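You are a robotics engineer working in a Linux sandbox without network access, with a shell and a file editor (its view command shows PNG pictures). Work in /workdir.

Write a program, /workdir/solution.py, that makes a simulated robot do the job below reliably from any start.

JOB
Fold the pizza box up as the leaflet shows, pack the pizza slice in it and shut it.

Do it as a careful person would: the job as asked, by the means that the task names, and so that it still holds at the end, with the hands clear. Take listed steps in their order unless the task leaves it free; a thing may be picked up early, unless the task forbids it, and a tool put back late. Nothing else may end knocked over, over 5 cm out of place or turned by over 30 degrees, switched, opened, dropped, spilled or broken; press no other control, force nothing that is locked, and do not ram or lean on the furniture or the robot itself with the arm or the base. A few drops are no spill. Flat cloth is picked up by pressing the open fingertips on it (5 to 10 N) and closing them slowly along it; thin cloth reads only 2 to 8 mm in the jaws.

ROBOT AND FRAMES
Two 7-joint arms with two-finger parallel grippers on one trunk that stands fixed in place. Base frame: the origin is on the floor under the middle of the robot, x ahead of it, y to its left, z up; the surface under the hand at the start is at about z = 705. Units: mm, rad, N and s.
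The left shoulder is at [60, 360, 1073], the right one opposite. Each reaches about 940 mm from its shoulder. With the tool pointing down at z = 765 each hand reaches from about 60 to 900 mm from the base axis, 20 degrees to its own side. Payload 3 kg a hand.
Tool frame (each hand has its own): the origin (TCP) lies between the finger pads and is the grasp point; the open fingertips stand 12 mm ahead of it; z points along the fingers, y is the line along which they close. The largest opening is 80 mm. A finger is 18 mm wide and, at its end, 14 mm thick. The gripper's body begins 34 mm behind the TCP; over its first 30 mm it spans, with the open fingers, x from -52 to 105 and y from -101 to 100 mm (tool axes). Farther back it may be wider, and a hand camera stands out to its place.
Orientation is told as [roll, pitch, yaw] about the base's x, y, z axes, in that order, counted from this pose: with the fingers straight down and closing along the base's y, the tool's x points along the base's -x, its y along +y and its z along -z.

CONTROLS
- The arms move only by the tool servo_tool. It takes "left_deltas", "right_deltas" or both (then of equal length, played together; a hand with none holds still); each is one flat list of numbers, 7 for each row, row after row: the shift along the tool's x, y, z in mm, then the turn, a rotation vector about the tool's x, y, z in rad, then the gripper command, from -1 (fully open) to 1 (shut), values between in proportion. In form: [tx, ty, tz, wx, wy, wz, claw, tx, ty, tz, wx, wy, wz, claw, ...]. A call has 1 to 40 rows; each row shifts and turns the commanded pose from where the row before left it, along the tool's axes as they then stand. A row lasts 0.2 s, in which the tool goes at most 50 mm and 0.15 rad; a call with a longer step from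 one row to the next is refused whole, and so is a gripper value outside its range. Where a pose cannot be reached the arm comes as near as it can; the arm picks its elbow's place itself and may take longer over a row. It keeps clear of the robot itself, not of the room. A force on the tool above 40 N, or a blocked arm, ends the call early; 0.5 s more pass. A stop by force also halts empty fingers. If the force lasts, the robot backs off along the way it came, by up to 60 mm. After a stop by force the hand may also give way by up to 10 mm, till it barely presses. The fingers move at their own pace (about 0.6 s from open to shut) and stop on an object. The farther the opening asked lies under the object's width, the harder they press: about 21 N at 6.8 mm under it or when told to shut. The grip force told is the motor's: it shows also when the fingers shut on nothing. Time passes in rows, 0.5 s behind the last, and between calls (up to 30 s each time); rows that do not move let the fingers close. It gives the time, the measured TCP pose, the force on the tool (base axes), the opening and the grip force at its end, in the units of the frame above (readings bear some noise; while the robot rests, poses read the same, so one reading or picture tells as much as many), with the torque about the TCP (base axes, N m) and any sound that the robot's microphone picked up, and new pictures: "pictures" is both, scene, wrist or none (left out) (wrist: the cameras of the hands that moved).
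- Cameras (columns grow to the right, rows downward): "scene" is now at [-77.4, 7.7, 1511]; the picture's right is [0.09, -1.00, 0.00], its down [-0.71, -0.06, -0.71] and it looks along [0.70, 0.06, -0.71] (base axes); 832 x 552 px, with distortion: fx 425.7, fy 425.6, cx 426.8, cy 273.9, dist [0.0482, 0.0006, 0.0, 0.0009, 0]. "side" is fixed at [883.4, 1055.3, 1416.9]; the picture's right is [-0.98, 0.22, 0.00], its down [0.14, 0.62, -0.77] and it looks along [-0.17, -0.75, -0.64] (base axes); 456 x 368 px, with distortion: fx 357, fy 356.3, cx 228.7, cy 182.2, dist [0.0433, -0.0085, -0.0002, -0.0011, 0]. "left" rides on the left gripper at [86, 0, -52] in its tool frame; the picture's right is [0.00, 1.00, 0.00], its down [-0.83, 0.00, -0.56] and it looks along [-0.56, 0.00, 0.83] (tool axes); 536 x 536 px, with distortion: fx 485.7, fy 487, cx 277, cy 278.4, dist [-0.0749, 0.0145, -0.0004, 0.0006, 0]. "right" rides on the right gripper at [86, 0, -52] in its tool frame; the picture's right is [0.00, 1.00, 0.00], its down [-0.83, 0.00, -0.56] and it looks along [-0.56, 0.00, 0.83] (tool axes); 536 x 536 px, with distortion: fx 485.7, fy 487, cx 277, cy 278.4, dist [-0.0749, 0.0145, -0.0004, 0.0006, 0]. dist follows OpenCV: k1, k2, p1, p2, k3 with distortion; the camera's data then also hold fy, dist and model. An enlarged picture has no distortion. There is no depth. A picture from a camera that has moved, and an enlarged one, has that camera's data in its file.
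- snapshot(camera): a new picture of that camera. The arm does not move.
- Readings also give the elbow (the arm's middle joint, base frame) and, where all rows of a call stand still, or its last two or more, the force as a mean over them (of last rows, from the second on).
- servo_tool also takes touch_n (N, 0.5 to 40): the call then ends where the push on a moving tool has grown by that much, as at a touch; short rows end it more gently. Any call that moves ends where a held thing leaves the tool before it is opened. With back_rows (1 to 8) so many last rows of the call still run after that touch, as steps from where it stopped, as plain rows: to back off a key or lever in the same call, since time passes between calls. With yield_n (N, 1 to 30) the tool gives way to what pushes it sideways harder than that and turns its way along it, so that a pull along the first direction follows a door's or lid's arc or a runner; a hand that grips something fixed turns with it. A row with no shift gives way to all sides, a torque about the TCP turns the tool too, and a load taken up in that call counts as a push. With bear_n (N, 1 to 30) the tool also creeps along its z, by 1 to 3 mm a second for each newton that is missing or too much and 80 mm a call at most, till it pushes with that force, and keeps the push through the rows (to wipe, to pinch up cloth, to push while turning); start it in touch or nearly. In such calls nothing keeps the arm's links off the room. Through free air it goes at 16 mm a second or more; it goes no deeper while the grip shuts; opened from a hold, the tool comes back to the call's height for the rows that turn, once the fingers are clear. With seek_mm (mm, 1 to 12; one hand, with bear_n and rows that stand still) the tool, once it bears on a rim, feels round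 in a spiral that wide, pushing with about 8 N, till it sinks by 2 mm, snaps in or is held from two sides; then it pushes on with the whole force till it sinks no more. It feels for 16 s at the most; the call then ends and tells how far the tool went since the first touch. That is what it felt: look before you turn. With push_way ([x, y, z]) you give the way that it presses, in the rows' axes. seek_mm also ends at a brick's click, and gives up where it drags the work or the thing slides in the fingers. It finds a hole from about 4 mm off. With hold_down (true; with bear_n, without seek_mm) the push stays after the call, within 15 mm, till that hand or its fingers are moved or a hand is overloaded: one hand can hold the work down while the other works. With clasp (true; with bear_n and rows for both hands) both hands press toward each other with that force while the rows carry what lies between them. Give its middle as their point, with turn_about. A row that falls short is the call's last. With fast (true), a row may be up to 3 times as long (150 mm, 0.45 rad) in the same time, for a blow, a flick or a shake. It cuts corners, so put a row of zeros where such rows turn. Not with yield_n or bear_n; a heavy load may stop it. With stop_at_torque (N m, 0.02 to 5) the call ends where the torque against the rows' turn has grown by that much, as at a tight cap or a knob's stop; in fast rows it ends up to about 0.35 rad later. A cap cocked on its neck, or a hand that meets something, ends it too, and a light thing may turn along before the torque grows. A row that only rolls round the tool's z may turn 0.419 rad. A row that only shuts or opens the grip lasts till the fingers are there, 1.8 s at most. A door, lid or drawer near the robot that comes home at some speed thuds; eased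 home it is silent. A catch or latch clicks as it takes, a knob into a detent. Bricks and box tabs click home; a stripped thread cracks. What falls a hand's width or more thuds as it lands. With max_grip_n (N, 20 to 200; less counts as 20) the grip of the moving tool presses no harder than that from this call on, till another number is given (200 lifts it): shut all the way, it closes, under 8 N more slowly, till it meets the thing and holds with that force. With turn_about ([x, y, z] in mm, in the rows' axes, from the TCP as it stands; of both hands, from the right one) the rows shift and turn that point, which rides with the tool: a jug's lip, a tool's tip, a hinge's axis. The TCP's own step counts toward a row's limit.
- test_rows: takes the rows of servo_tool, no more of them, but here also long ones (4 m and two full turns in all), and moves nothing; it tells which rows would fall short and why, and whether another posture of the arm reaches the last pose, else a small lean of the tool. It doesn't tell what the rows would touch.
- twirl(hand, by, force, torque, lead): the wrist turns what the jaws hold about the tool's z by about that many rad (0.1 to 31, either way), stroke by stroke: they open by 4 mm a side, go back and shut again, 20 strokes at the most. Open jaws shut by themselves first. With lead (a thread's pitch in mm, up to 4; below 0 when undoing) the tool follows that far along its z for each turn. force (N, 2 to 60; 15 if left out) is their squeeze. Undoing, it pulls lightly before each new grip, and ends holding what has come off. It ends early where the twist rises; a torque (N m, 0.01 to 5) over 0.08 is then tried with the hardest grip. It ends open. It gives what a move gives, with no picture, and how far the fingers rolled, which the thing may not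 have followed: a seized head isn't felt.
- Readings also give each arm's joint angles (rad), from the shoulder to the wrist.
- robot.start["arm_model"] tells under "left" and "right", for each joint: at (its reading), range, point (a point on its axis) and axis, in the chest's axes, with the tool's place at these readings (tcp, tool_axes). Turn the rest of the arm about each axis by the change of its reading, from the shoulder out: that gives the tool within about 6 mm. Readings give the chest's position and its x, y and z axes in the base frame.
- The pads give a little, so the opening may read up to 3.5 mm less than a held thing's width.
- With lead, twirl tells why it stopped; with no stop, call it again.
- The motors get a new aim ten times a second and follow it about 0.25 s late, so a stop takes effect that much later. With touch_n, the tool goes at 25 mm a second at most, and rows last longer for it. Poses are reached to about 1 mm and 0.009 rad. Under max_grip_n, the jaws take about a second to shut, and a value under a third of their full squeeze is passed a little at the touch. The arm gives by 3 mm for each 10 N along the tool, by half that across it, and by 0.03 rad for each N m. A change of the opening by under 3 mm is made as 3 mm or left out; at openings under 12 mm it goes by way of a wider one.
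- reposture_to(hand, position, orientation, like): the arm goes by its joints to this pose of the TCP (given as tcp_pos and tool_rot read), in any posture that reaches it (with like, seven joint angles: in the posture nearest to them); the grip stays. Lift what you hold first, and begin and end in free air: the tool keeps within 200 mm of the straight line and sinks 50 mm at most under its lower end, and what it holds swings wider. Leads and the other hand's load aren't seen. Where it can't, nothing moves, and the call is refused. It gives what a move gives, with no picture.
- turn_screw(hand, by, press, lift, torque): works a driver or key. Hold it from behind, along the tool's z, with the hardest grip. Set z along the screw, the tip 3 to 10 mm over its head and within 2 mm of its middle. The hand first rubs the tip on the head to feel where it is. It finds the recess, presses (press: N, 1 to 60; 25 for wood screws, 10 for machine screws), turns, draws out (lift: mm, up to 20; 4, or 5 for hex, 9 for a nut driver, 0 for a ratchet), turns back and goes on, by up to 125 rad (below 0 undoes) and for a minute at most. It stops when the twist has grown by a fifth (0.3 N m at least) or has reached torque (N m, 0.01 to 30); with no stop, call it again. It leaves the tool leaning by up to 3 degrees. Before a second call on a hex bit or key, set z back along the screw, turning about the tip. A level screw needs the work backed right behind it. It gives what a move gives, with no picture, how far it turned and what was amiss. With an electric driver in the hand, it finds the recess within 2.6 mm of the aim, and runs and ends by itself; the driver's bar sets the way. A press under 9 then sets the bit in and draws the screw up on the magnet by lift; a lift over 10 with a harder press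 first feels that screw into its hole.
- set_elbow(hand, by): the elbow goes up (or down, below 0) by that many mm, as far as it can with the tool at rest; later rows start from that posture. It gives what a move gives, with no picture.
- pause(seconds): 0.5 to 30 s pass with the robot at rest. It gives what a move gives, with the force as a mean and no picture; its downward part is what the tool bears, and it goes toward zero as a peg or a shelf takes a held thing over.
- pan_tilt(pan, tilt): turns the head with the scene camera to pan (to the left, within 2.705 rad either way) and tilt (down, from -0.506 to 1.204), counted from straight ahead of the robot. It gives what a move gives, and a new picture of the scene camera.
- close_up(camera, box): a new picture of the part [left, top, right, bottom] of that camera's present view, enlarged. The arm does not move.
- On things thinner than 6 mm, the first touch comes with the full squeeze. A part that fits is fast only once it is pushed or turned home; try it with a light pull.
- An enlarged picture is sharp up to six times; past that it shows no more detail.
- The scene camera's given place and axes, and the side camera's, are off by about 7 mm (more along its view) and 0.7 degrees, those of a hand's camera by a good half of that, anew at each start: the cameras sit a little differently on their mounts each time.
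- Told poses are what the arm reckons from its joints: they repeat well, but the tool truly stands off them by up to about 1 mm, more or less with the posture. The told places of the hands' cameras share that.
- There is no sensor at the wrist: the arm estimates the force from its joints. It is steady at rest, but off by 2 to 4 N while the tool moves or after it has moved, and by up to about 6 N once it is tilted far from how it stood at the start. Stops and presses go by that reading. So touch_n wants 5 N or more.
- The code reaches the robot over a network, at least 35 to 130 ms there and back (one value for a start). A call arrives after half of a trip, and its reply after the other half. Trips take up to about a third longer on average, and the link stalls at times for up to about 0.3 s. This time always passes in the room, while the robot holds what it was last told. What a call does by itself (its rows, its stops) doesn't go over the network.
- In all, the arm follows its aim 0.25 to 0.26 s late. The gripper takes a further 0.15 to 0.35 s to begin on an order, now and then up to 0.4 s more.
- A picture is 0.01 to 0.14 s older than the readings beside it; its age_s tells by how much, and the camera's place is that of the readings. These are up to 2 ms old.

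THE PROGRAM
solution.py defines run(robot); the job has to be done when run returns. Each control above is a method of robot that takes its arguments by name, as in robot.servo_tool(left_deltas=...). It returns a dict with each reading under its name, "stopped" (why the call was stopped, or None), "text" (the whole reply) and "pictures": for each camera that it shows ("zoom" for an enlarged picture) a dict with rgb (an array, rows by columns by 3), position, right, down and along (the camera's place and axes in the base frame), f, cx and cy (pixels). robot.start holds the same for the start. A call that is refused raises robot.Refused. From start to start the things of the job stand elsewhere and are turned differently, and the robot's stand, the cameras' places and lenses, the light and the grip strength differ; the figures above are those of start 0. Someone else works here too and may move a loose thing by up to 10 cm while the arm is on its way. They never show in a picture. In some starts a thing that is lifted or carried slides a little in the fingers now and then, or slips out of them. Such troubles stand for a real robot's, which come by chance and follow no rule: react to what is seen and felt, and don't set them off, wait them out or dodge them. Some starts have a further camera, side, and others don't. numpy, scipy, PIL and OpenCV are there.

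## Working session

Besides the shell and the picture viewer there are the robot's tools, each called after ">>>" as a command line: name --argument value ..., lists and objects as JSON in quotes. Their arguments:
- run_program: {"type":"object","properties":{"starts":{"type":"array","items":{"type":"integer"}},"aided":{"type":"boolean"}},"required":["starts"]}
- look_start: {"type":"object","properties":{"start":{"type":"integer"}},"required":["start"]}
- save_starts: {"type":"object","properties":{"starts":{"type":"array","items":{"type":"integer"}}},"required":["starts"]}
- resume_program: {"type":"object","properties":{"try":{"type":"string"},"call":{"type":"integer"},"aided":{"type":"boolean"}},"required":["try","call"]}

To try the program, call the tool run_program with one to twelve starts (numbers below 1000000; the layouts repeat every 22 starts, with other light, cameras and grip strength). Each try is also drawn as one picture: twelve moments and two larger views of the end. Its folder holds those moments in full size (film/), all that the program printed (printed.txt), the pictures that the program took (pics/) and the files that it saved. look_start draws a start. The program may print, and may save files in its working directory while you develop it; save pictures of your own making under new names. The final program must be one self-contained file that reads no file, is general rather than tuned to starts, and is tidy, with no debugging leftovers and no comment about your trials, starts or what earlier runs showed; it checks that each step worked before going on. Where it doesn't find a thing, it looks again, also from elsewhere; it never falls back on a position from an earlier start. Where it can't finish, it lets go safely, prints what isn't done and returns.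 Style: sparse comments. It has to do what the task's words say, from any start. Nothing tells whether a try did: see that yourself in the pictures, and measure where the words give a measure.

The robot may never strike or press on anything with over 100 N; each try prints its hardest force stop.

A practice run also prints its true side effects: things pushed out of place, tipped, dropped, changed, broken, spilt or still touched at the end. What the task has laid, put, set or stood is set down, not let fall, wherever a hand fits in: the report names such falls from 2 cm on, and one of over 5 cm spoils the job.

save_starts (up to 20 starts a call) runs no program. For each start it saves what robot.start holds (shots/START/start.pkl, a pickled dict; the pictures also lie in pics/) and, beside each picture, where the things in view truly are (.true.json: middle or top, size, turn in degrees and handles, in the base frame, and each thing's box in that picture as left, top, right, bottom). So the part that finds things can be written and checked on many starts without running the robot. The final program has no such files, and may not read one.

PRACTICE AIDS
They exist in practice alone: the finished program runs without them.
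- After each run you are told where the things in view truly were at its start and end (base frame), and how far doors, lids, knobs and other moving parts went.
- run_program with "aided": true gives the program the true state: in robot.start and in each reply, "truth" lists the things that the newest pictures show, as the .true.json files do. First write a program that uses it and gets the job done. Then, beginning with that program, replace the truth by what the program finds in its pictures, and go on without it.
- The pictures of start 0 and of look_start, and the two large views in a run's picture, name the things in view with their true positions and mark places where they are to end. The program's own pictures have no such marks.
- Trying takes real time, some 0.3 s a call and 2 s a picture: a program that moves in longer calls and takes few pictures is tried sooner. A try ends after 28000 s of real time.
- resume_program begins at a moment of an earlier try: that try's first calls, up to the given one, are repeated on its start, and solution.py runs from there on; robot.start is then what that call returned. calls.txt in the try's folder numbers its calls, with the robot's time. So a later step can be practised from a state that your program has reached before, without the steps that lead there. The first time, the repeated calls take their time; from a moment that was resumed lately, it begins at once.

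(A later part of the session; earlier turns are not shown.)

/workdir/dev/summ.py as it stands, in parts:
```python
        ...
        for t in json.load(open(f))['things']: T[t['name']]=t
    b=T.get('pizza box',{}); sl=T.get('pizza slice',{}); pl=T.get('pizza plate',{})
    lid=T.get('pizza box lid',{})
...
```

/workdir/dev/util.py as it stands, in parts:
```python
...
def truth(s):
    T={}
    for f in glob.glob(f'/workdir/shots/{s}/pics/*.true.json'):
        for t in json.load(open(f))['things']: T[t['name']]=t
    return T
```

```bash
cd /workdir; ls; ls dev runs; cat dev/mk; cat dev/lib.py; cat dev/boxm.py
```

```text
__pycache__
dev
pics
runs
shots
solution.py
start0
dev:
blank.png
boxm.py
e1.py
e2.py
e3.py
e4.py
grip.png
kin.py
leaf.png
lib.py
mk
mock.py
ortho.png
ortho_raw.png
ov0.png
ov1.png
piv.py
steps.py
summ.py
util.py

runs:
003_start0
004_start0
005_start0
006_start20
007_start20
008_start20
009_start20
010_start20
011_start20
012_start20
#!/bin/bash
cd /workdir; cat dev/lib.py dev/boxm.py $(for x in "$@"; do echo dev/$x.py; done) > solution.py; python3 -m py_compile solution.py
import numpy as np
from scipy.spatial.transform import Rotation as Rot
R0=np.diag([-1.,1,-1])
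HANDS=('left','right')
rad=np.radians
def A(*x): return np.array(x,float)
def unit(v): v=np.asarray(v,float); return v/np.linalg.norm(v)
def rpy(r): return Rot.from_euler('xyz',r).as_matrix()@R0
def rv(w): return Rot.from_rotvec(w).as_matrix()
def Rz(d): return rv([0,0,rad(d)])
def ori(yaw,lu=0,lv=0):
    """tool down at yaw (deg), then leaned: body toward +u by lu, toward +v by lv"""
    return rv(rad([-lv,lu,0]))@Rz(yaw)@R0
TIP=A(0,0,12)
def claw_of(gap): return float(np.clip(1-gap/40,-1,1))
class Rig:
    def __init__(s,robot):
        s.robot=robot; s.r=robot.start; s.cmd={}; s.claw={}
        s.log=open('log.txt','w')
        s.o=np.zeros(3); s.B=np.eye(3); s.a={}; s.mock=hasattr(robot,'worst') and isinstance(robot.worst,dict); s.n=0
        if s.mock: robot.g=s
        for h in HANDS:
            s.sync(h); g=s.r[h+'_finger_gap']; s.claw[h]=1. if g<3 else claw_of(g)
    def sync(s,h): s.cmd[h]=(np.array(s.r[h+'_tcp_pos'],float),rpy(s.r[h+'_tool_rot']))
    def frame(s,x,y,yaw,z=705.): s.o=A(x,y,z); s.B=Rz(yaw)
    def W(s,p,R,pt=TIP):
        R=s.B@R; return (s.o+s.B@np.asarray(p,float)-R@pt,R)
    def tip(s,h,pt=TIP): return s.B.T@(np.array(s.r[h+'_tcp_pos'])+rpy(s.r[h+'_tool_rot'])@pt-s.o)
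    def F(s,h): return s.B.T@np.array(s.r[h+'_contact_force'])
    def dense(s,h,way,step,turn=0.13):
        p,R=s.cmd[h]; c=s.claw[h]; out=[]
        for w in way:
            q,Q=w[:2]; c=w[2] if len(w)>2 and w[2] is not None else c; st=w[3] if len(w)>3 else step
            a=Rot.from_matrix(R.T@Q).as_rotvec()
            n=int(max(1,np.ceil(np.linalg.norm(q-p)/st-1e-6),np.ceil(np.linalg.norm(a)/turn)))
            out+=[(p+(q-p)*i/n,R@rv(a*i/n),c) for i in range(1,n+1)]
            p,R=q,Q
        return out
    def go(s,left=None,right=None,step=40,pictures='none',**o):
        P={h:s.dense(h,w,step) for h,w in (('left',left),('right',right)) if w}
        n=max(map(len,P.values()))
        for h in P: P[h]+=[P[h][-1]]*(n-len(P[h]))
        for k in range(0,n,40):
            a={}
            for h in P:
                p,R=s.cmd[h]; rows=[]
                for q,Q,c in P[h][k:k+40]:
                    rows+=[*(R.T@(q-p)),*Rot.from_matrix(R.T@Q).as_rotvec(),c]; p,R=q,Q
                a[h+'_deltas']=[float(x) for x in rows]; s.cmd[h]=(p,R); s.claw[h]=c
            s.n+=1; s.r=s.robot.servo_tool(**a,pictures=pictures if k+40>=n else 'none',**o)
            s.log.write(s.r['text']+'\n\n'); s.log.flush()
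            ex=[l for l in s.r['text'].split('\n') if not any(l.startswith(x) for x in('t:','left_','right_','chest','head','left joints','right joints','stops so'))]
            if ex and ex[0] and 'as much as was asked' not in ex[0]: print('  !',s.r['t'],' | '.join(ex)[:260])
            if s.r['stopped'] or 'bear_n' in o or 'out of reach' in s.r['text']:
                for h in P: s.sync(h)
            if s.r['stopped']: break
        return s.r
    def ang(s,*cams,upd=False):
        if s.mock: return ''
        T={}
        for c in cams or ('scene',):
            s.n+=1; T.update(things(s.robot.snapshot(camera=c)))
        s.T=T; a={TRUE[n[10:]]:t['now'] for n,t in T.items() if n[10:] in TRUE and 'now' in t}; s.true=a
        b=T.get('pizza box')
        if upd:
            s.a.update(a)
            P=[(A(*PANELS[TRUE[n[10:]]][1]),A(*t['pivot'][:2])) for n,t in T.items() if n[10:] in TRUE and (TRUE[n[10:]] in('near','far','front','back') or (TRUE[n[10:]] in('lid','flap') and abs(s.a.get('back',0))+abs(s.a.get('lid',0))<8))]
            if b: P.append((A(0,0),A(*b['centre'][:2])))
            if len(P)>1:
                X,Y=np.array([p[0] for p in P]),np.array([p[1] for p in P]); x,y=X-X.mean(0),Y-Y.mean(0)
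                w=np.arctan2((x[:,0]*y[:,1]-x[:,1]*y[:,0]).sum(),(x*y).sum()); o=Y.mean(0)-Rz(np.degrees(w))[:2,:2]@X.mean(0)
                s.frame(o[0],o[1],np.degrees(w))
        return ' '.join(f"{n}={v:.0f}" for n,v in sorted(a.items()) if abs(v)>1.5)+(f" box={[int(x) for x in b['centre']]} {b['yaw']} t{b['tilt']}" if b else '')
    def mark(s,tag,*cams):
        if s.mock: s.robot.report(tag)
        else: print(f'[{s.n}] {tag}:',s.ang(*cams,upd=True) if cams else '')
    def show(s,h,tag=''): print(tag,h[0],'tip',s.tip(h).round(1),'F',s.F(h).round(1))
def things(r): return {t['name']:t for t in r.get('truth',[])}
def mirror(P): return [(-u,v) for u,v in P[::-1]]
def sym(P): return P+mirror(P)
_SIDE=[(76.5,-70.7),(135.8,-70.7),(135.8,70.7),(76.5,70.7)]
_EAR=[(79,70.7),(134,70.7),(134,111),(124.5,130.3),(79,130.3)]
_WING=[(72,139),(80,141),(89,147),(99,158),(110,175),(120,194),(120,245),(72,264)]
# name: parent, point on crease, way from crease to free edge, outline
PANELS={'base':(None,None,None,sym([(76.5,-74.1),(76.5,74.1)])),
 'front':('base',(0,-74.1),(0,-1),sym([(76.5,-133),(76.5,-74.1)])),
 'top':('front',(0,-133),(0,-1),sym([(72,-140),(72,-133)])),
 'inner':('top',(0,-140),(0,-1),sym([(22.5,-197.5),(24.5,-200),(54,-200),(56,-197.5),(69,-197.5),(72,-140)])),
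 'back':('base',(0,74.1),(0,1),sym([(76.5,74.1),(76.5,133)])),
 'lid':('back',(0,133),(0,1),sym([(72,133),(72,271)])),
 'flap':('lid',(0,271),(0,1),sym([(67,271),(56,320.5)]))}
for n,k in(('near',-1),('far',1)):
    f=lambda P,j=1:[(k*u,j*v) for u,v in P]
    PANELS[n]=('base',(k*76.5,0),(k,0),f(_SIDE))
    PANELS[n+'_front']=(n,(k*106,-70.7),(0,-1),f(_EAR,-1))
    PANELS[n+'_back']=(n,(k*106,70.7),(0,1),f(_EAR))
    PANELS[n+'_wing']=('lid',(k*72,202),(k,0),f(_WING))
def placed(name,ang):
    """rotation and shift that carry the panel from the flat blank to its folded place"""
    par,h,n,_=PANELS[name]
    if par is None: return np.eye(3),np.zeros(3)
    R,t=placed(par,ang); h=A(*h,1.5); Q=rv(np.cross(A(*n,0),[0,0,1])*rad(ang.get(name,0)))
    return R@Q,t+R@(h-Q@h)
TRUE={'left side':'near','right side':'far','left front ear':'near_front','left back ear':'near_back','right front ear':'far_front','right back ear':'far_back','front wall':'front','wall top':'top','inner wall':'inner','back wall':'back','lid':'lid','lid flap':'flap','left lid wing':'near_wing','right lid wing':'far_wing'}
```

```bash
cd /workdir; cat dev/steps.py; cat dev/e4.py; cat dev/kin.py; cat dev/mock.py; cat dev/util.py
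```

```text
CAMS=('side','scene','left','right')
def up(g,h,z=150):
    p,R=g.cmd[h]; return (A(p[0],p[1],max(p[2],705+z)),R)
def swing(g,h,p,R,via=None,claw=None,z=150):
    """way up, over and round to a pose; the wrist turns the way its range allows"""
    a=up(g,h,z); mid=90 if h=='right' else -90
    def yaw(R):
        Q=R@R0; y=np.degrees(2*np.arctan2(*Rot.from_matrix(Q).as_quat()[[2,3]])); return (y-mid+180)%360-180+mid
    y0,y1=yaw(a[1]),yaw(R); b=A(p[0],p[1],max(p[2],705+z))
    n=int(abs(y1-y0)//100)
    return [a]+[(a[0]+(b-a[0])*i/(n+1),ori(y0+(y1-y0)*i/(n+1)),claw) for i in range(1,n+1)]+[(b,R,claw)]
def press(g,h,u,v,R,force=25,z=3):
    W=g.W; low=max(abs((R@A(x,y,0))[2]) for x in(-9,9) for y in(-14,14))
    g.go(**{h:swing(g,h,*W((u,v,z+100),R),claw=1)+[(*W((u,v,z+low+7),R),1,20)]})
    if g.mock: g.go(**{h:[W((u,v,z+low),R)]}); return
    g.go(**{h:[W((u,v,z+low-6),R)]},step=1,touch_n=6)
    p,Q=g.cmd[h]
    g.go(**{h:[(p,Q)]*8},bear_n=force,hold_down=True,push_way=[float(x) for x in Q.T@A(0,0,-1)])
def edge_lift(g,h,name,at,L,R,to=70,deep=4.5):
    W=g.W; _,c,n,_=PANELS[name]; n=A(*n,0); c=A(*c,1.5)+at*np.abs(n[[1,0,2]])
    E=A(0,-14*np.sign(R[:,1]@n),12)
    def P(r,t): return W(c+r*(n*np.cos(rad(t))+A(0,0,np.sin(rad(t))))-1.3*(A(0,0,np.cos(rad(t)))-n*np.sin(rad(t))),R,E)
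    g.go(**{h:swing(g,h,*W(c+n*(L+10)+A(0,0,80),R,E),claw=1)+[(*W(c+n*(L+8)+A(0,0,5),R,E),1,20),(*P(L+6,0),1,2),(*P(L-deep,0),1,1.5)]})
    if not g.mock: print('   edge F',g.F(h).round(1),'tip',g.tip(h,E).round(1))
    if g.mock: g.a[name]=to/2
    g.go(**{h:[(*P(L-deep,t),1,1.2 if t<=10 else 3) for t in range(5,to+1,5)]})
    if not g.mock: print('   lifted F',g.F(h).round(1),g.ang('side'))
    g.a[name]=to-18
    g.go(**{h:[(*P(L+12,to),1,6),P(L+25,to-30)]},step=15)
def crease(g,name,at):
    """point on the crease, way out, way up, in the box frame"""
    par,c,n,_=PANELS[name]; n=A(*n,0); c=A(*c,1.5)+at*np.abs(n[[1,0,2]])
    Q,t=placed(par,g.a); return Q@c+t,Q@n,Q[:,2]
def corner(R,d):
    """the part of the shut fingers' tip that lies farthest along d"""
    l=R.T@d; return A(9*np.clip(l[0]/0.3,-1,1),14*np.clip(l[1]/0.3,-1,1),12)
def sweep(g,h,name,at,R,to,r=45,z=14):
    W=g.W; c,n,k=crease(g,name,at); E=corner(R,-n)
    def P(r,t): return W(c+r*(n*np.cos(rad(t))+k*np.sin(rad(t)))-1.5*(k*np.cos(rad(t))-n*np.sin(rad(t))),R,E)
    g.go(**{h:swing(g,h,*W(c+n*72+k*70,R,E),z=100)+[(*W(c+n*70+k*z,R,E),1,20)]})
    a0=g.a[name]; g.a[name]=60
    g.go(**{h:[(*W(c+n*52+k*(z+2),R,E),1,6),(*W(c+n*28+k*(r-12),R,E),1,5),(*W(c+n*8+k*(r-2),R,E),1,6)]+[(*P(r,t),1,5) for t in np.linspace(90,to,4)]},step=20)
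    g.a[name]=to
    if g.mock: g.go(**{h:[P(r,to)]})
    else: print('   swept F',g.F(h).round(1),g.ang('side'))
    g.a[name]=to-18
    g.go(**{h:[(*W(c+n*25+k*r,R,E),1,8)]})
def drag(g,h,x,y,yaw,at=(0,30)):
    R=ori(-90 if h=='left' else 90); W=g.W
    g.go(**{h:swing(g,h,*W((*at,100),R),claw=-1)+[(*W((*at,10),R),-1,20)]})
    if not g.mock: g.go(**{h:[W((*at,-3),R)]},step=1,touch_n=6)
    z=g.tip(h)[2]-(0 if g.mock else 3)
    g.go(**{h:[W((*at,z),R)]*2}); g.frame(x,y,yaw)
    g.go(**{h:[W((*at,z),R)]},step=12); g.show(h,'dragged')
    g.go(**{h:[up(g,h,120)]})
def begin(robot):
    g=Rig(robot); T=things(robot.start)
    c=A(*T['pizza box']['centre']); d=A(*T['pizza box lid']['centre'])-c
    g.frame(c[0],c[1],np.degrees(np.arctan2(-d[0],d[1]))); return g
def sides(g):
    press(g,'right',30,-35,ori(180,8,-19)); g.mark('hold','side')
    edge_lift(g,'left','near',30,59.3,ori(-90,0,12),to=50); g.mark('lift near','side')
    sweep(g,'left','near',45,ori(0,-10,12),107); g.mark('near','side')
    g.go(left=swing(g,'left',*g.W((0,250,150),ori(-90))))
    press(g,'right',-20,-35,ori(0,0,-19)); g.mark('hold','side')
    edge_lift(g,'left','far',30,59.3,ori(-90,0,12),to=50); g.mark('lift far','side')
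    sweep(g,'left','far',45,ori(-180,10,12),107); g.mark('far','side','scene')
def run(robot):
    g=begin(robot); x,y=robot.args if g.mock and robot.args else (600,70)
    drag(g,'left',x,y,0); g.mark('drag','side','scene')
    g.go(left=swing(g,'left',*g.W((-100,200,150),ori(-90))))
    sides(g)
import numpy as np
from scipy.spatial.transform import Rotation as Rot
class Arm:
    def __init__(s,m,chest,side):
        s.side=side
        s.q0=np.array(m['at']); s.lim=np.array(m['range']); s.pt=np.array(m['point'])+chest
        s.ax=np.array(m['axis'],float); s.ax/=np.linalg.norm(s.ax,axis=1)[:,None]
        s.tcp=np.array(m['tcp'])+chest; s.R=Rot.from_matrix(np.array(m['tool_axes']).T).as_matrix()
        s.K=[np.cross(np.eye(3),a) for a in s.ax]
    def fk(s,q):
        R=np.eye(3); t=np.zeros(3); P=[]; Z=[]
        for i in range(7):
            P.append(R@s.pt[i]+t); Z.append(R@s.ax[i])
            d=q[i]-s.q0[i]; K=s.K[i]; Q=np.eye(3)+np.sin(d)*K+(1-np.cos(d))*K@K
            t=t+R@(s.pt[i]-Q@s.pt[i]); R=R@Q
        return R@s.tcp+t,R@s.R,np.array(P),np.array(Z)
    def ik(s,p,R,q,n=60):
        q=np.array(q,float)
        for k in range(n):
            p1,R1,P,Z=s.fk(q)
            e=np.r_[(p-p1)/300,Rot.from_matrix(R@R1.T).as_rotvec()]
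            if np.abs(e).max()<3e-4 and k: break
            J=np.vstack([np.cross(Z,p1-P).T/300,Z.T])
            Ji=J.T@np.linalg.inv(J@J.T+1e-3*np.eye(6))
            dq=Ji@e
            dq*=min(1,0.25/(np.abs(dq).max()+1e-9))
            q=np.clip(q+dq,s.lim[:,0],s.lim[:,1])
        return q,np.abs(e).max()*300
    def spheres(s,q):
        p,R,P,Z=s.fk(q)
        el,wr=P[3],P[4]
        f=Z[4]*np.sign(Z[4]@(wr-el)); b=Z[5]*(-1 if s.side=='left' else 1)
        e=np.cross(R[:,2],Z[5]); e*=np.sign(e@(p-wr))
        S=[(el+Z[3]*k,62) for k in(-45,45)]
        S+=[(wr-f*k,58) for k in(300,250,200)]
        S+=[(wr-f*170+b*35,55),(wr-f*120+b*75,48),(wr-f*60+b*82,46),(wr+b*75,55),(wr+b*10,55),(wr+e*45,55)]
        S+=[(p+R@[0,0,-k],r) for k,r in((250,46),(205,50),(165,48),(135,48))]
        S+=[(p+R@[-50,50 if s.side=='left' else -50,-133],32)]
        return np.array([c for c,r in S]),np.array([r for c,r in S],float)
import sys,pickle,os; sys.path.insert(0,'/workdir/dev')
from kin import *
import cv2
def hand_boxes(gap):
    B=[((-24,-102,-70),(24,102,-34),'body'),((-32,-104,-100),(32,104,-70),'body'),((-52,-16,-82),(-30,16,-45),'block'),((72,-16,-76),(105,16,-41),'cam'),((30,-6,-92),(80,6,-62),'cam')]
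    g=gap/2
    for k in(-1,1):
        for w,z0,z1,n in((14,0,12,'tip'),(19,-12,0,'tip'),(26,-34,-12,'tip')):
            B.append(((-9.5,min(k*g,k*(g+w)),z0),(9.5,max(k*g,k*(g+w)),z1),n))
    return B
def box_pts(B,st=12):
    P=[]
    for lo,hi,n in B:
        ax=[np.linspace(a,b,int(np.ceil((b-a)/st))+1) for a,b in zip(lo,hi)]
        P.append(np.stack(np.meshgrid(*ax),-1).reshape(-1,3))
    return np.vstack(P)
def sdf(B,P):
    D=[]
    for lo,hi,n in B:
        c=(np.add(lo,hi))/2; h=(np.subtract(hi,lo))/2; d=np.abs(P-c)-h
        D.append((np.linalg.norm(np.maximum(d,0),axis=1)+np.minimum(d.max(1),0)).min())
    return np.array(D)
class Mock:
    Refused=Exception; mock=True
    def __init__(s,start,mod):
        s.start=pickle.load(open(f'/workdir/shots/{start}/start.pkl','rb')); s.mod=mod
        s.arm={h:Arm(s.start['arm_model'][h],np.array(s.start['chest position']),h) for h in('left','right')}
        s.q={h:np.array(s.arm[h].q0) for h in s.arm}; s.pose={h:(np.array(s.start[h+'_tcp_pos']),mod.rpy(s.start[h+'_tool_rot'])) for h in s.arm}
        s.gap={h:80. for h in s.arm}; s.t=0; s.worst={}; s.g=None; s.plate=None; s.quiet=False; s.all=[]
        s.pts={}
        for n,(_,_,_,o) in mod.PANELS.items():
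            o=np.array(o,np.float32); U,V=np.meshgrid(np.arange(o[:,0].min(),o[:,0].max()+1,6),np.arange(o[:,1].min(),o[:,1].max()+1,6))
            P=[(u,v) for u,v in zip(U.ravel(),V.ravel()) if cv2.pointPolygonTest(o,(float(u),float(v)),False)>=0]
            for a,b in zip(o,np.roll(o,1,0)): P+=list(np.linspace(a,b,int(np.linalg.norm(a-b)/4)+2))
            s.pts[n]=np.c_[np.array(P),np.full(len(P),1.5)]
    def note(s,k,v,w=''):
        if k not in s.worst or v<s.worst[k][0]: s.worst[k]=(v,w)
    def check(s,moved):
        g=s.g; S={h:s.arm[h].spheres(s.q[h]) for h in s.arm}; B={h:hand_boxes(s.gap[h]) for h in s.arm}
        HP={h:box_pts(B[h])@s.pose[h][1].T+s.pose[h][0] for h in s.arm}
        d=np.linalg.norm(S['left'][0][:,None]-S['right'][0][None],axis=2)-S['left'][1][:,None]-S['right'][1][None]
        s.note('arms',d.min(),'%d-%d'%np.unravel_index(d.argmin(),d.shape))
        for h,o in(('left','right'),('right','left')):
            d=np.linalg.norm(HP[h][:,None]-S[o][0][None],axis=2)-S[o][1]; s.note('arms',d.min(),h[0]+'hand-%d'%d.min(0).argmin())
            d=sdf(B[o],(HP[h]-s.pose[o][0])@s.pose[o][1]); s.note('arms',d.min(),o[0]+B[o][d.argmin()][2])
        for h in s.arm:
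            p,R=s.pose[h]; Bb=[b for b in B[h] if b[2]!='tip']
            s.note(h[0]+'tab',min((box_pts(Bb,300)@R.T+p)[:,2].min(),(S[h][0][:,2]-S[h][1]).min())-705)
            if g is not None:
                for n,P in s.pts.items():
                    Q,t=s.mod.placed(n,g.a); Pw=(P@Q.T+t)@g.B.T+g.o
                    d=sdf(Bb,(Pw-p)@R)-1.5; s.note(h[0]+'box',d.min(),Bb[d.argmin()][2]+'/'+n)
                    d=np.linalg.norm(Pw[:,None]-S[h][0][None],axis=2)-S[h][1]; s.note(h[0]+'box',d.min(),'arm/'+n)
            if s.plate is not None:
                P=HP[h]; r=np.hypot(*(P[:,:2]-s.plate).T)
                s.note('plate',min(np.maximum(r-85,P[:,2]-722).min(),np.maximum(r-58,P[:,2]-743).min()))
    def report(s,tag):
        lim={'arms':15,'ltab':8,'rtab':8,'lbox':4,'rbox':4,'lreach':12,'rreach':12,'llim':5,'rlim':5,'plate':8,'lerr':-1,'rerr':-1,'lhop':-15,'rhop':-15}
        bad={k:v for k,v in s.worst.items() if v[0]<lim[k]}
        s.all.append((tag,dict(s.worst)))
        if not s.quiet: print(f'{tag:14s}',' '.join(f"{'**' if k in bad else ''}{k}={v[0]:.0f}{'('+v[1]+')' if v[1] else ''}" for k,v in sorted(s.worst.items()) if v[0]<lim[k]+(20 if lim[k]>0 else 0)))
        s.worst={}
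    def reply(s,stopped=None):
        r=dict(s.start); r['stopped']=stopped; r['text']=''; r['t']=s.t
        for h in s.arm:
            p,R=s.pose[h]; r[h+'_tcp_pos']=list(p); r[h+'_tool_rot']=list(Rot.from_matrix(R@s.mod.R0).as_euler('xyz')); r[h+'_finger_gap']=s.gap[h]; r[h+'_joint angles']=list(s.q[h])
        return r
    def servo_tool(s,left_deltas=None,right_deltas=None,**o):
        D={h:np.reshape(d,(-1,7)) for h,d in(('left',left_deltas),('right',right_deltas)) if d}
        n=len(next(iter(D.values()))); assert n<=40; acc=99
        for i in range(n):
            for h in D:
                x=D[h][i]; assert np.linalg.norm(x[:3])<=50 and np.linalg.norm(x[3:6])<=0.15
                p,R=s.pose[h]; p=p+R@x[:3]; R=R@Rot.from_rotvec(x[3:6]).as_matrix(); s.pose[h]=(p,R); s.gap[h]=40*(1-x[6])
                a=s.arm[h]; q,e=a.ik(p,R,s.q[h]); s.note(h[0]+'hop',-np.degrees(np.abs(q-s.q[h]).max())/2); s.q[h]=q; s.note(h[0]+'err',-e)
                P=a.fk(q)[2]; s.note(h[0]+'reach',719.4-np.linalg.norm(P[4]-P[0]))
                m=np.minimum(q-a.lim[:,0],a.lim[:,1]-q); s.note(h[0]+'lim',np.degrees(m.min()),'q%d'%(m.argmin()+1))
                acc+=np.linalg.norm(x[:3])+200*np.linalg.norm(x[3:6])
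            if acc>15 or i==n-1: s.check(D); acc=0
        s.t+=0.2*n+0.6
        return s.reply()
    def pause(s,seconds): s.t+=seconds; return s.reply()
    def snapshot(s,camera): return s.reply()
if __name__=='__main__':
    import importlib.util
    os.chdir('/tmp')
    sp=importlib.util.spec_from_file_location('sol','/workdir/solution.py'); mod=importlib.util.module_from_spec(sp); sp.loader.exec_module(mod)
    m=Mock(int(sys.argv[1]),mod); m.args=[float(x) for x in sys.argv[2:]]
    from util import truth
    m.start['truth']=list(truth(int(sys.argv[1])).values())
    T=truth(int(sys.argv[1])%22); m.plate=np.array(T['pizza plate']['centre'][:2])
    mod.run(m); print('t',m.t)
import json, pickle, glob, numpy as np, cv2
from PIL import Image
def load(path):
    c=json.load(open(path.replace('.png','.json')))
    c={k:(np.array(v) if isinstance(v,list) else v) for k,v in c.items()}
    c['rgb']=np.array(Image.open(path).convert('RGB'))
    return c
def project(c,P):
    d=np.asarray(P,float)-c['position']
    z=d@c['along']; x=d@c['right']/z; y=d@c['down']/z
    if c.get('dist') is not None:
        k1,k2,p1,p2,k3=c['dist']; r2=x*x+y*y; g=1+k1*r2+k2*r2*r2+k3*r2**3
        x,y=x*g+2*p1*x*y+p2*(r2+2*x*x), y*g+p1*(r2+2*y*y)+2*p2*x*y
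    return np.stack([c['f']*x+c['cx'],c.get('fy',c['f'])*y+c['cy']],-1)
def ortho(c,o,yaw,ur,vr,z,s):
    u=np.arange(ur[0],ur[1],1/s); v=np.arange(vr[0],vr[1],1/s)
    V,U=np.meshgrid(v,u)
    P=np.stack([o[0]+U*np.cos(yaw)-V*np.sin(yaw),o[1]+U*np.sin(yaw)+V*np.cos(yaw),np.full_like(U,z)],-1)
    m=project(c,P).astype(np.float32)
    return cv2.remap(c['rgb'],m[...,0],m[...,1],cv2.INTER_CUBIC)
def truth(s):
    T={}
    for f in glob.glob(f'/workdir/shots/{s}/pics/*.true.json'):
        for t in json.load(open(f))['things']: T[t['name']]=t
    return T
```

View /workdir/start0/pics/000_scene.png

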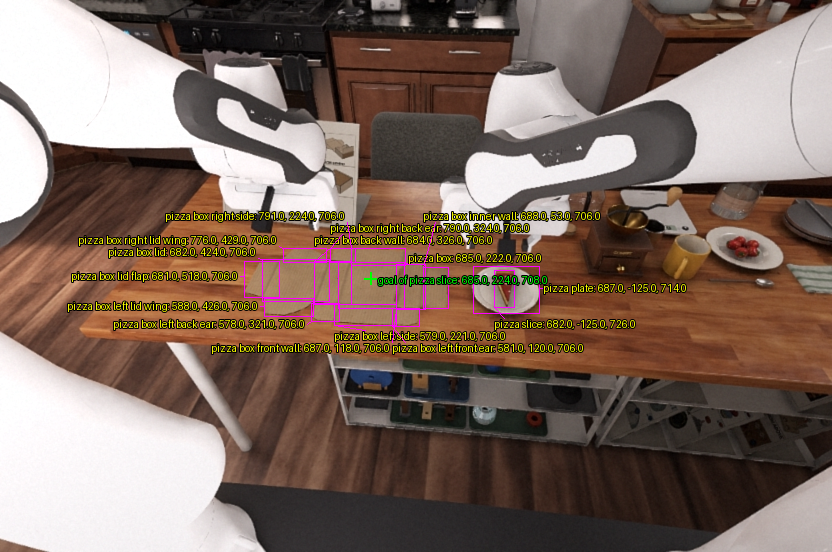

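```bash
cd /workdir; python3 - <<'E'
import sys; sys.path.insert(0,'dev')
from util import *
for s in range(22):
    T=truth(s)
    if 'pizza box' not in T: T.update(truth(s+22) if s+22<40 else {})
    b=T.get('pizza box'); l=T.get('pizza box lid'); p=T.get('pizza plate'); sl=T.get('pizza slice')
    yaw=None
    if b and l:
        d=np.subtract(l['centre'],b['centre']); yaw=np.degrees(np.arctan2(-d[0],d[1]))
    oth=[(n,[int(x) for x in t['centre'][:2]]) for n,t in T.items() if not n.startswith('pizza box') and n not in('pizza plate','pizza slice') and 'centre' in t]
    print(s,[int(x) for x in b['centre'][:2]],round(yaw),'plate',[int(x) for x in p['centre'][:2]] if p else None,oth)
E
```

```text
0 [685, 222] 1 plate [687, -125] []
1 [662, 131] -8 plate [674, -165] []
2 [626, 179] 21 plate [677, -182] []
3 [635, 185] -18 plate [637, -128] []
4 [615, 35] -19 plate [610, -286] []
5 [637, 255] 14 plate [635, -77] []
6 [727, 214] 19 plate [756, -137] []Traceback (most recent call last):
  File "<stdin>", line 11, in <module>
TypeError: type NoneType doesn't define __round__ method
```

View /workdir/dev/ov0.png

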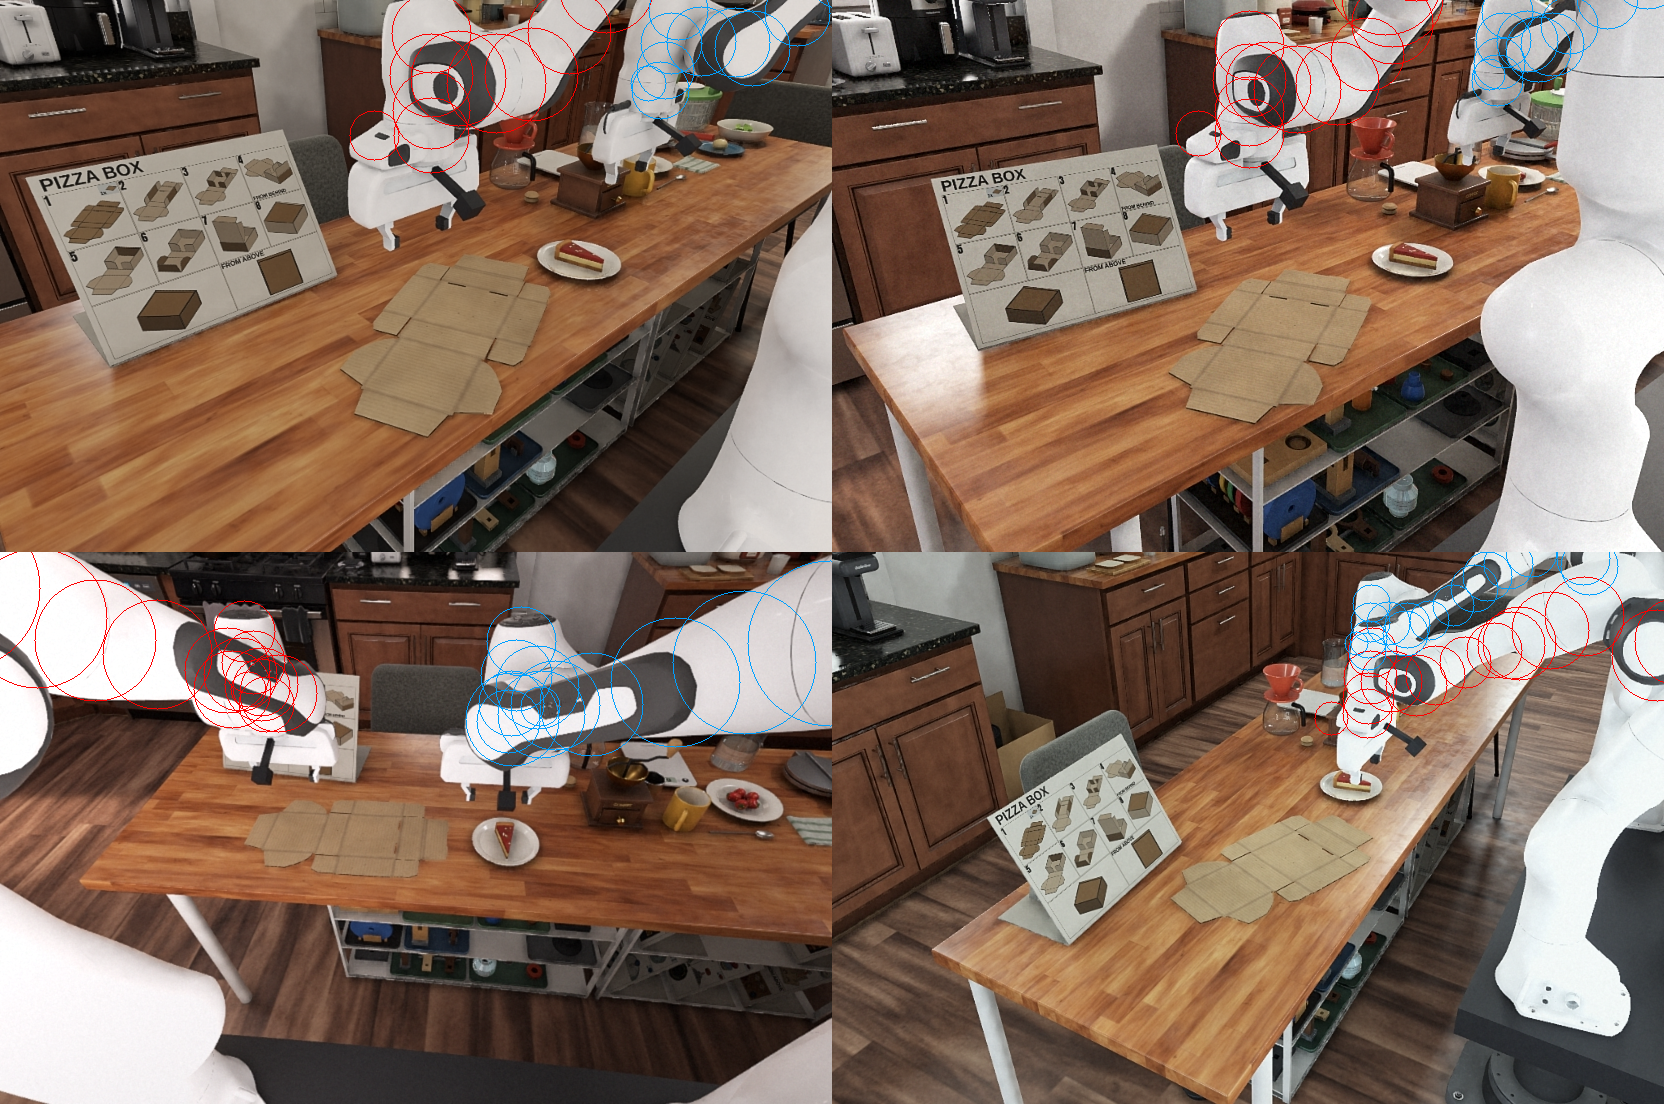

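```bash
cd /workdir; cat dev/summ.py | head -30; python3 - <<'E'
import sys; sys.path.insert(0,'dev')
from util import *
for s in range(22):
    T=truth(s)
    if s+22<40: T={**truth(s+22),**T}
    b=T.get('pizza box'); p=T.get('pizza plate'); sl=T.get('pizza slice')
    print(s,[int(x) for x in b['centre']],b['yaw'],'plate',[int(x) for x in p['centre'][:2]] if p else None)
E
```

```text
import pickle, json, glob, numpy as np
for s in range(40):
    d=pickle.load(open(f'shots/{s}/start.pkl','rb'))
    T={}
    for f in glob.glob(f'shots/{s}/pics/*.true.json'):
        for t in json.load(open(f))['things']: T[t['name']]=t
    b=T.get('pizza box',{}); sl=T.get('pizza slice',{}); pl=T.get('pizza plate',{})
    lid=T.get('pizza box lid',{})
    print(s,'box',b.get('centre'),b.get('size'),b.get('yaw'),'lid',lid.get('centre'),'| slice',sl.get('centre'),sl.get('size'),sl.get('yaw'),'| plate',pl.get('centre'),pl.get('size'), list(d['pictures']), d['left_tcp_pos'],d['right_tcp_pos'],d['chest position'],len(T))
0 [685, 222, 706] 1.0 plate [687, -125]
1 [662, 131, 706] -8.0 plate [674, -165]
2 [626, 179, 706] 21.0 plate [677, -182]
3 [635, 185, 706] -18.0 plate [637, -128]
4 [615, 35, 706] -19.0 plate [610, -286]
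5 [637, 255, 706] 14.0 plate [635, -77]
6 [727, 214, 706] 19.0 plate [756, -137]
7 [654, 172, 706] -20.0 plate [669, -188]
8 [630, 131, 706] 10.0 plate [590, -232]
9 [669, 197, 706] -13.0 plate [670, -186]
10 [609, 229, 706] 5.0 plate [573, -84]
11 [656, 188, 706] -5.0 plate [669, -177]
12 [601, 223, 706] 26.0 plate [565, -74]
13 [589, 66, 706] 26.0 plate [588, -276]
14 [577, 104, 706] 28.0 plate [604, -220]
15 [619, 116, 706] -6.0 plate [614, -231]
16 [679, 191, 706] -6.0 plate [656, -136]
17 [729, 169, 706] -17.0 plate [774, -117]
18 [705, 139, 706] 30.0 plate [712, -224]
19 [677, 107, 706] 20.0 plate [629, -217]
20 [629, 32, 706] -13.0 plate [643, -280]
21 [705, 131, 706] 3.0 plate [722, -178]
```

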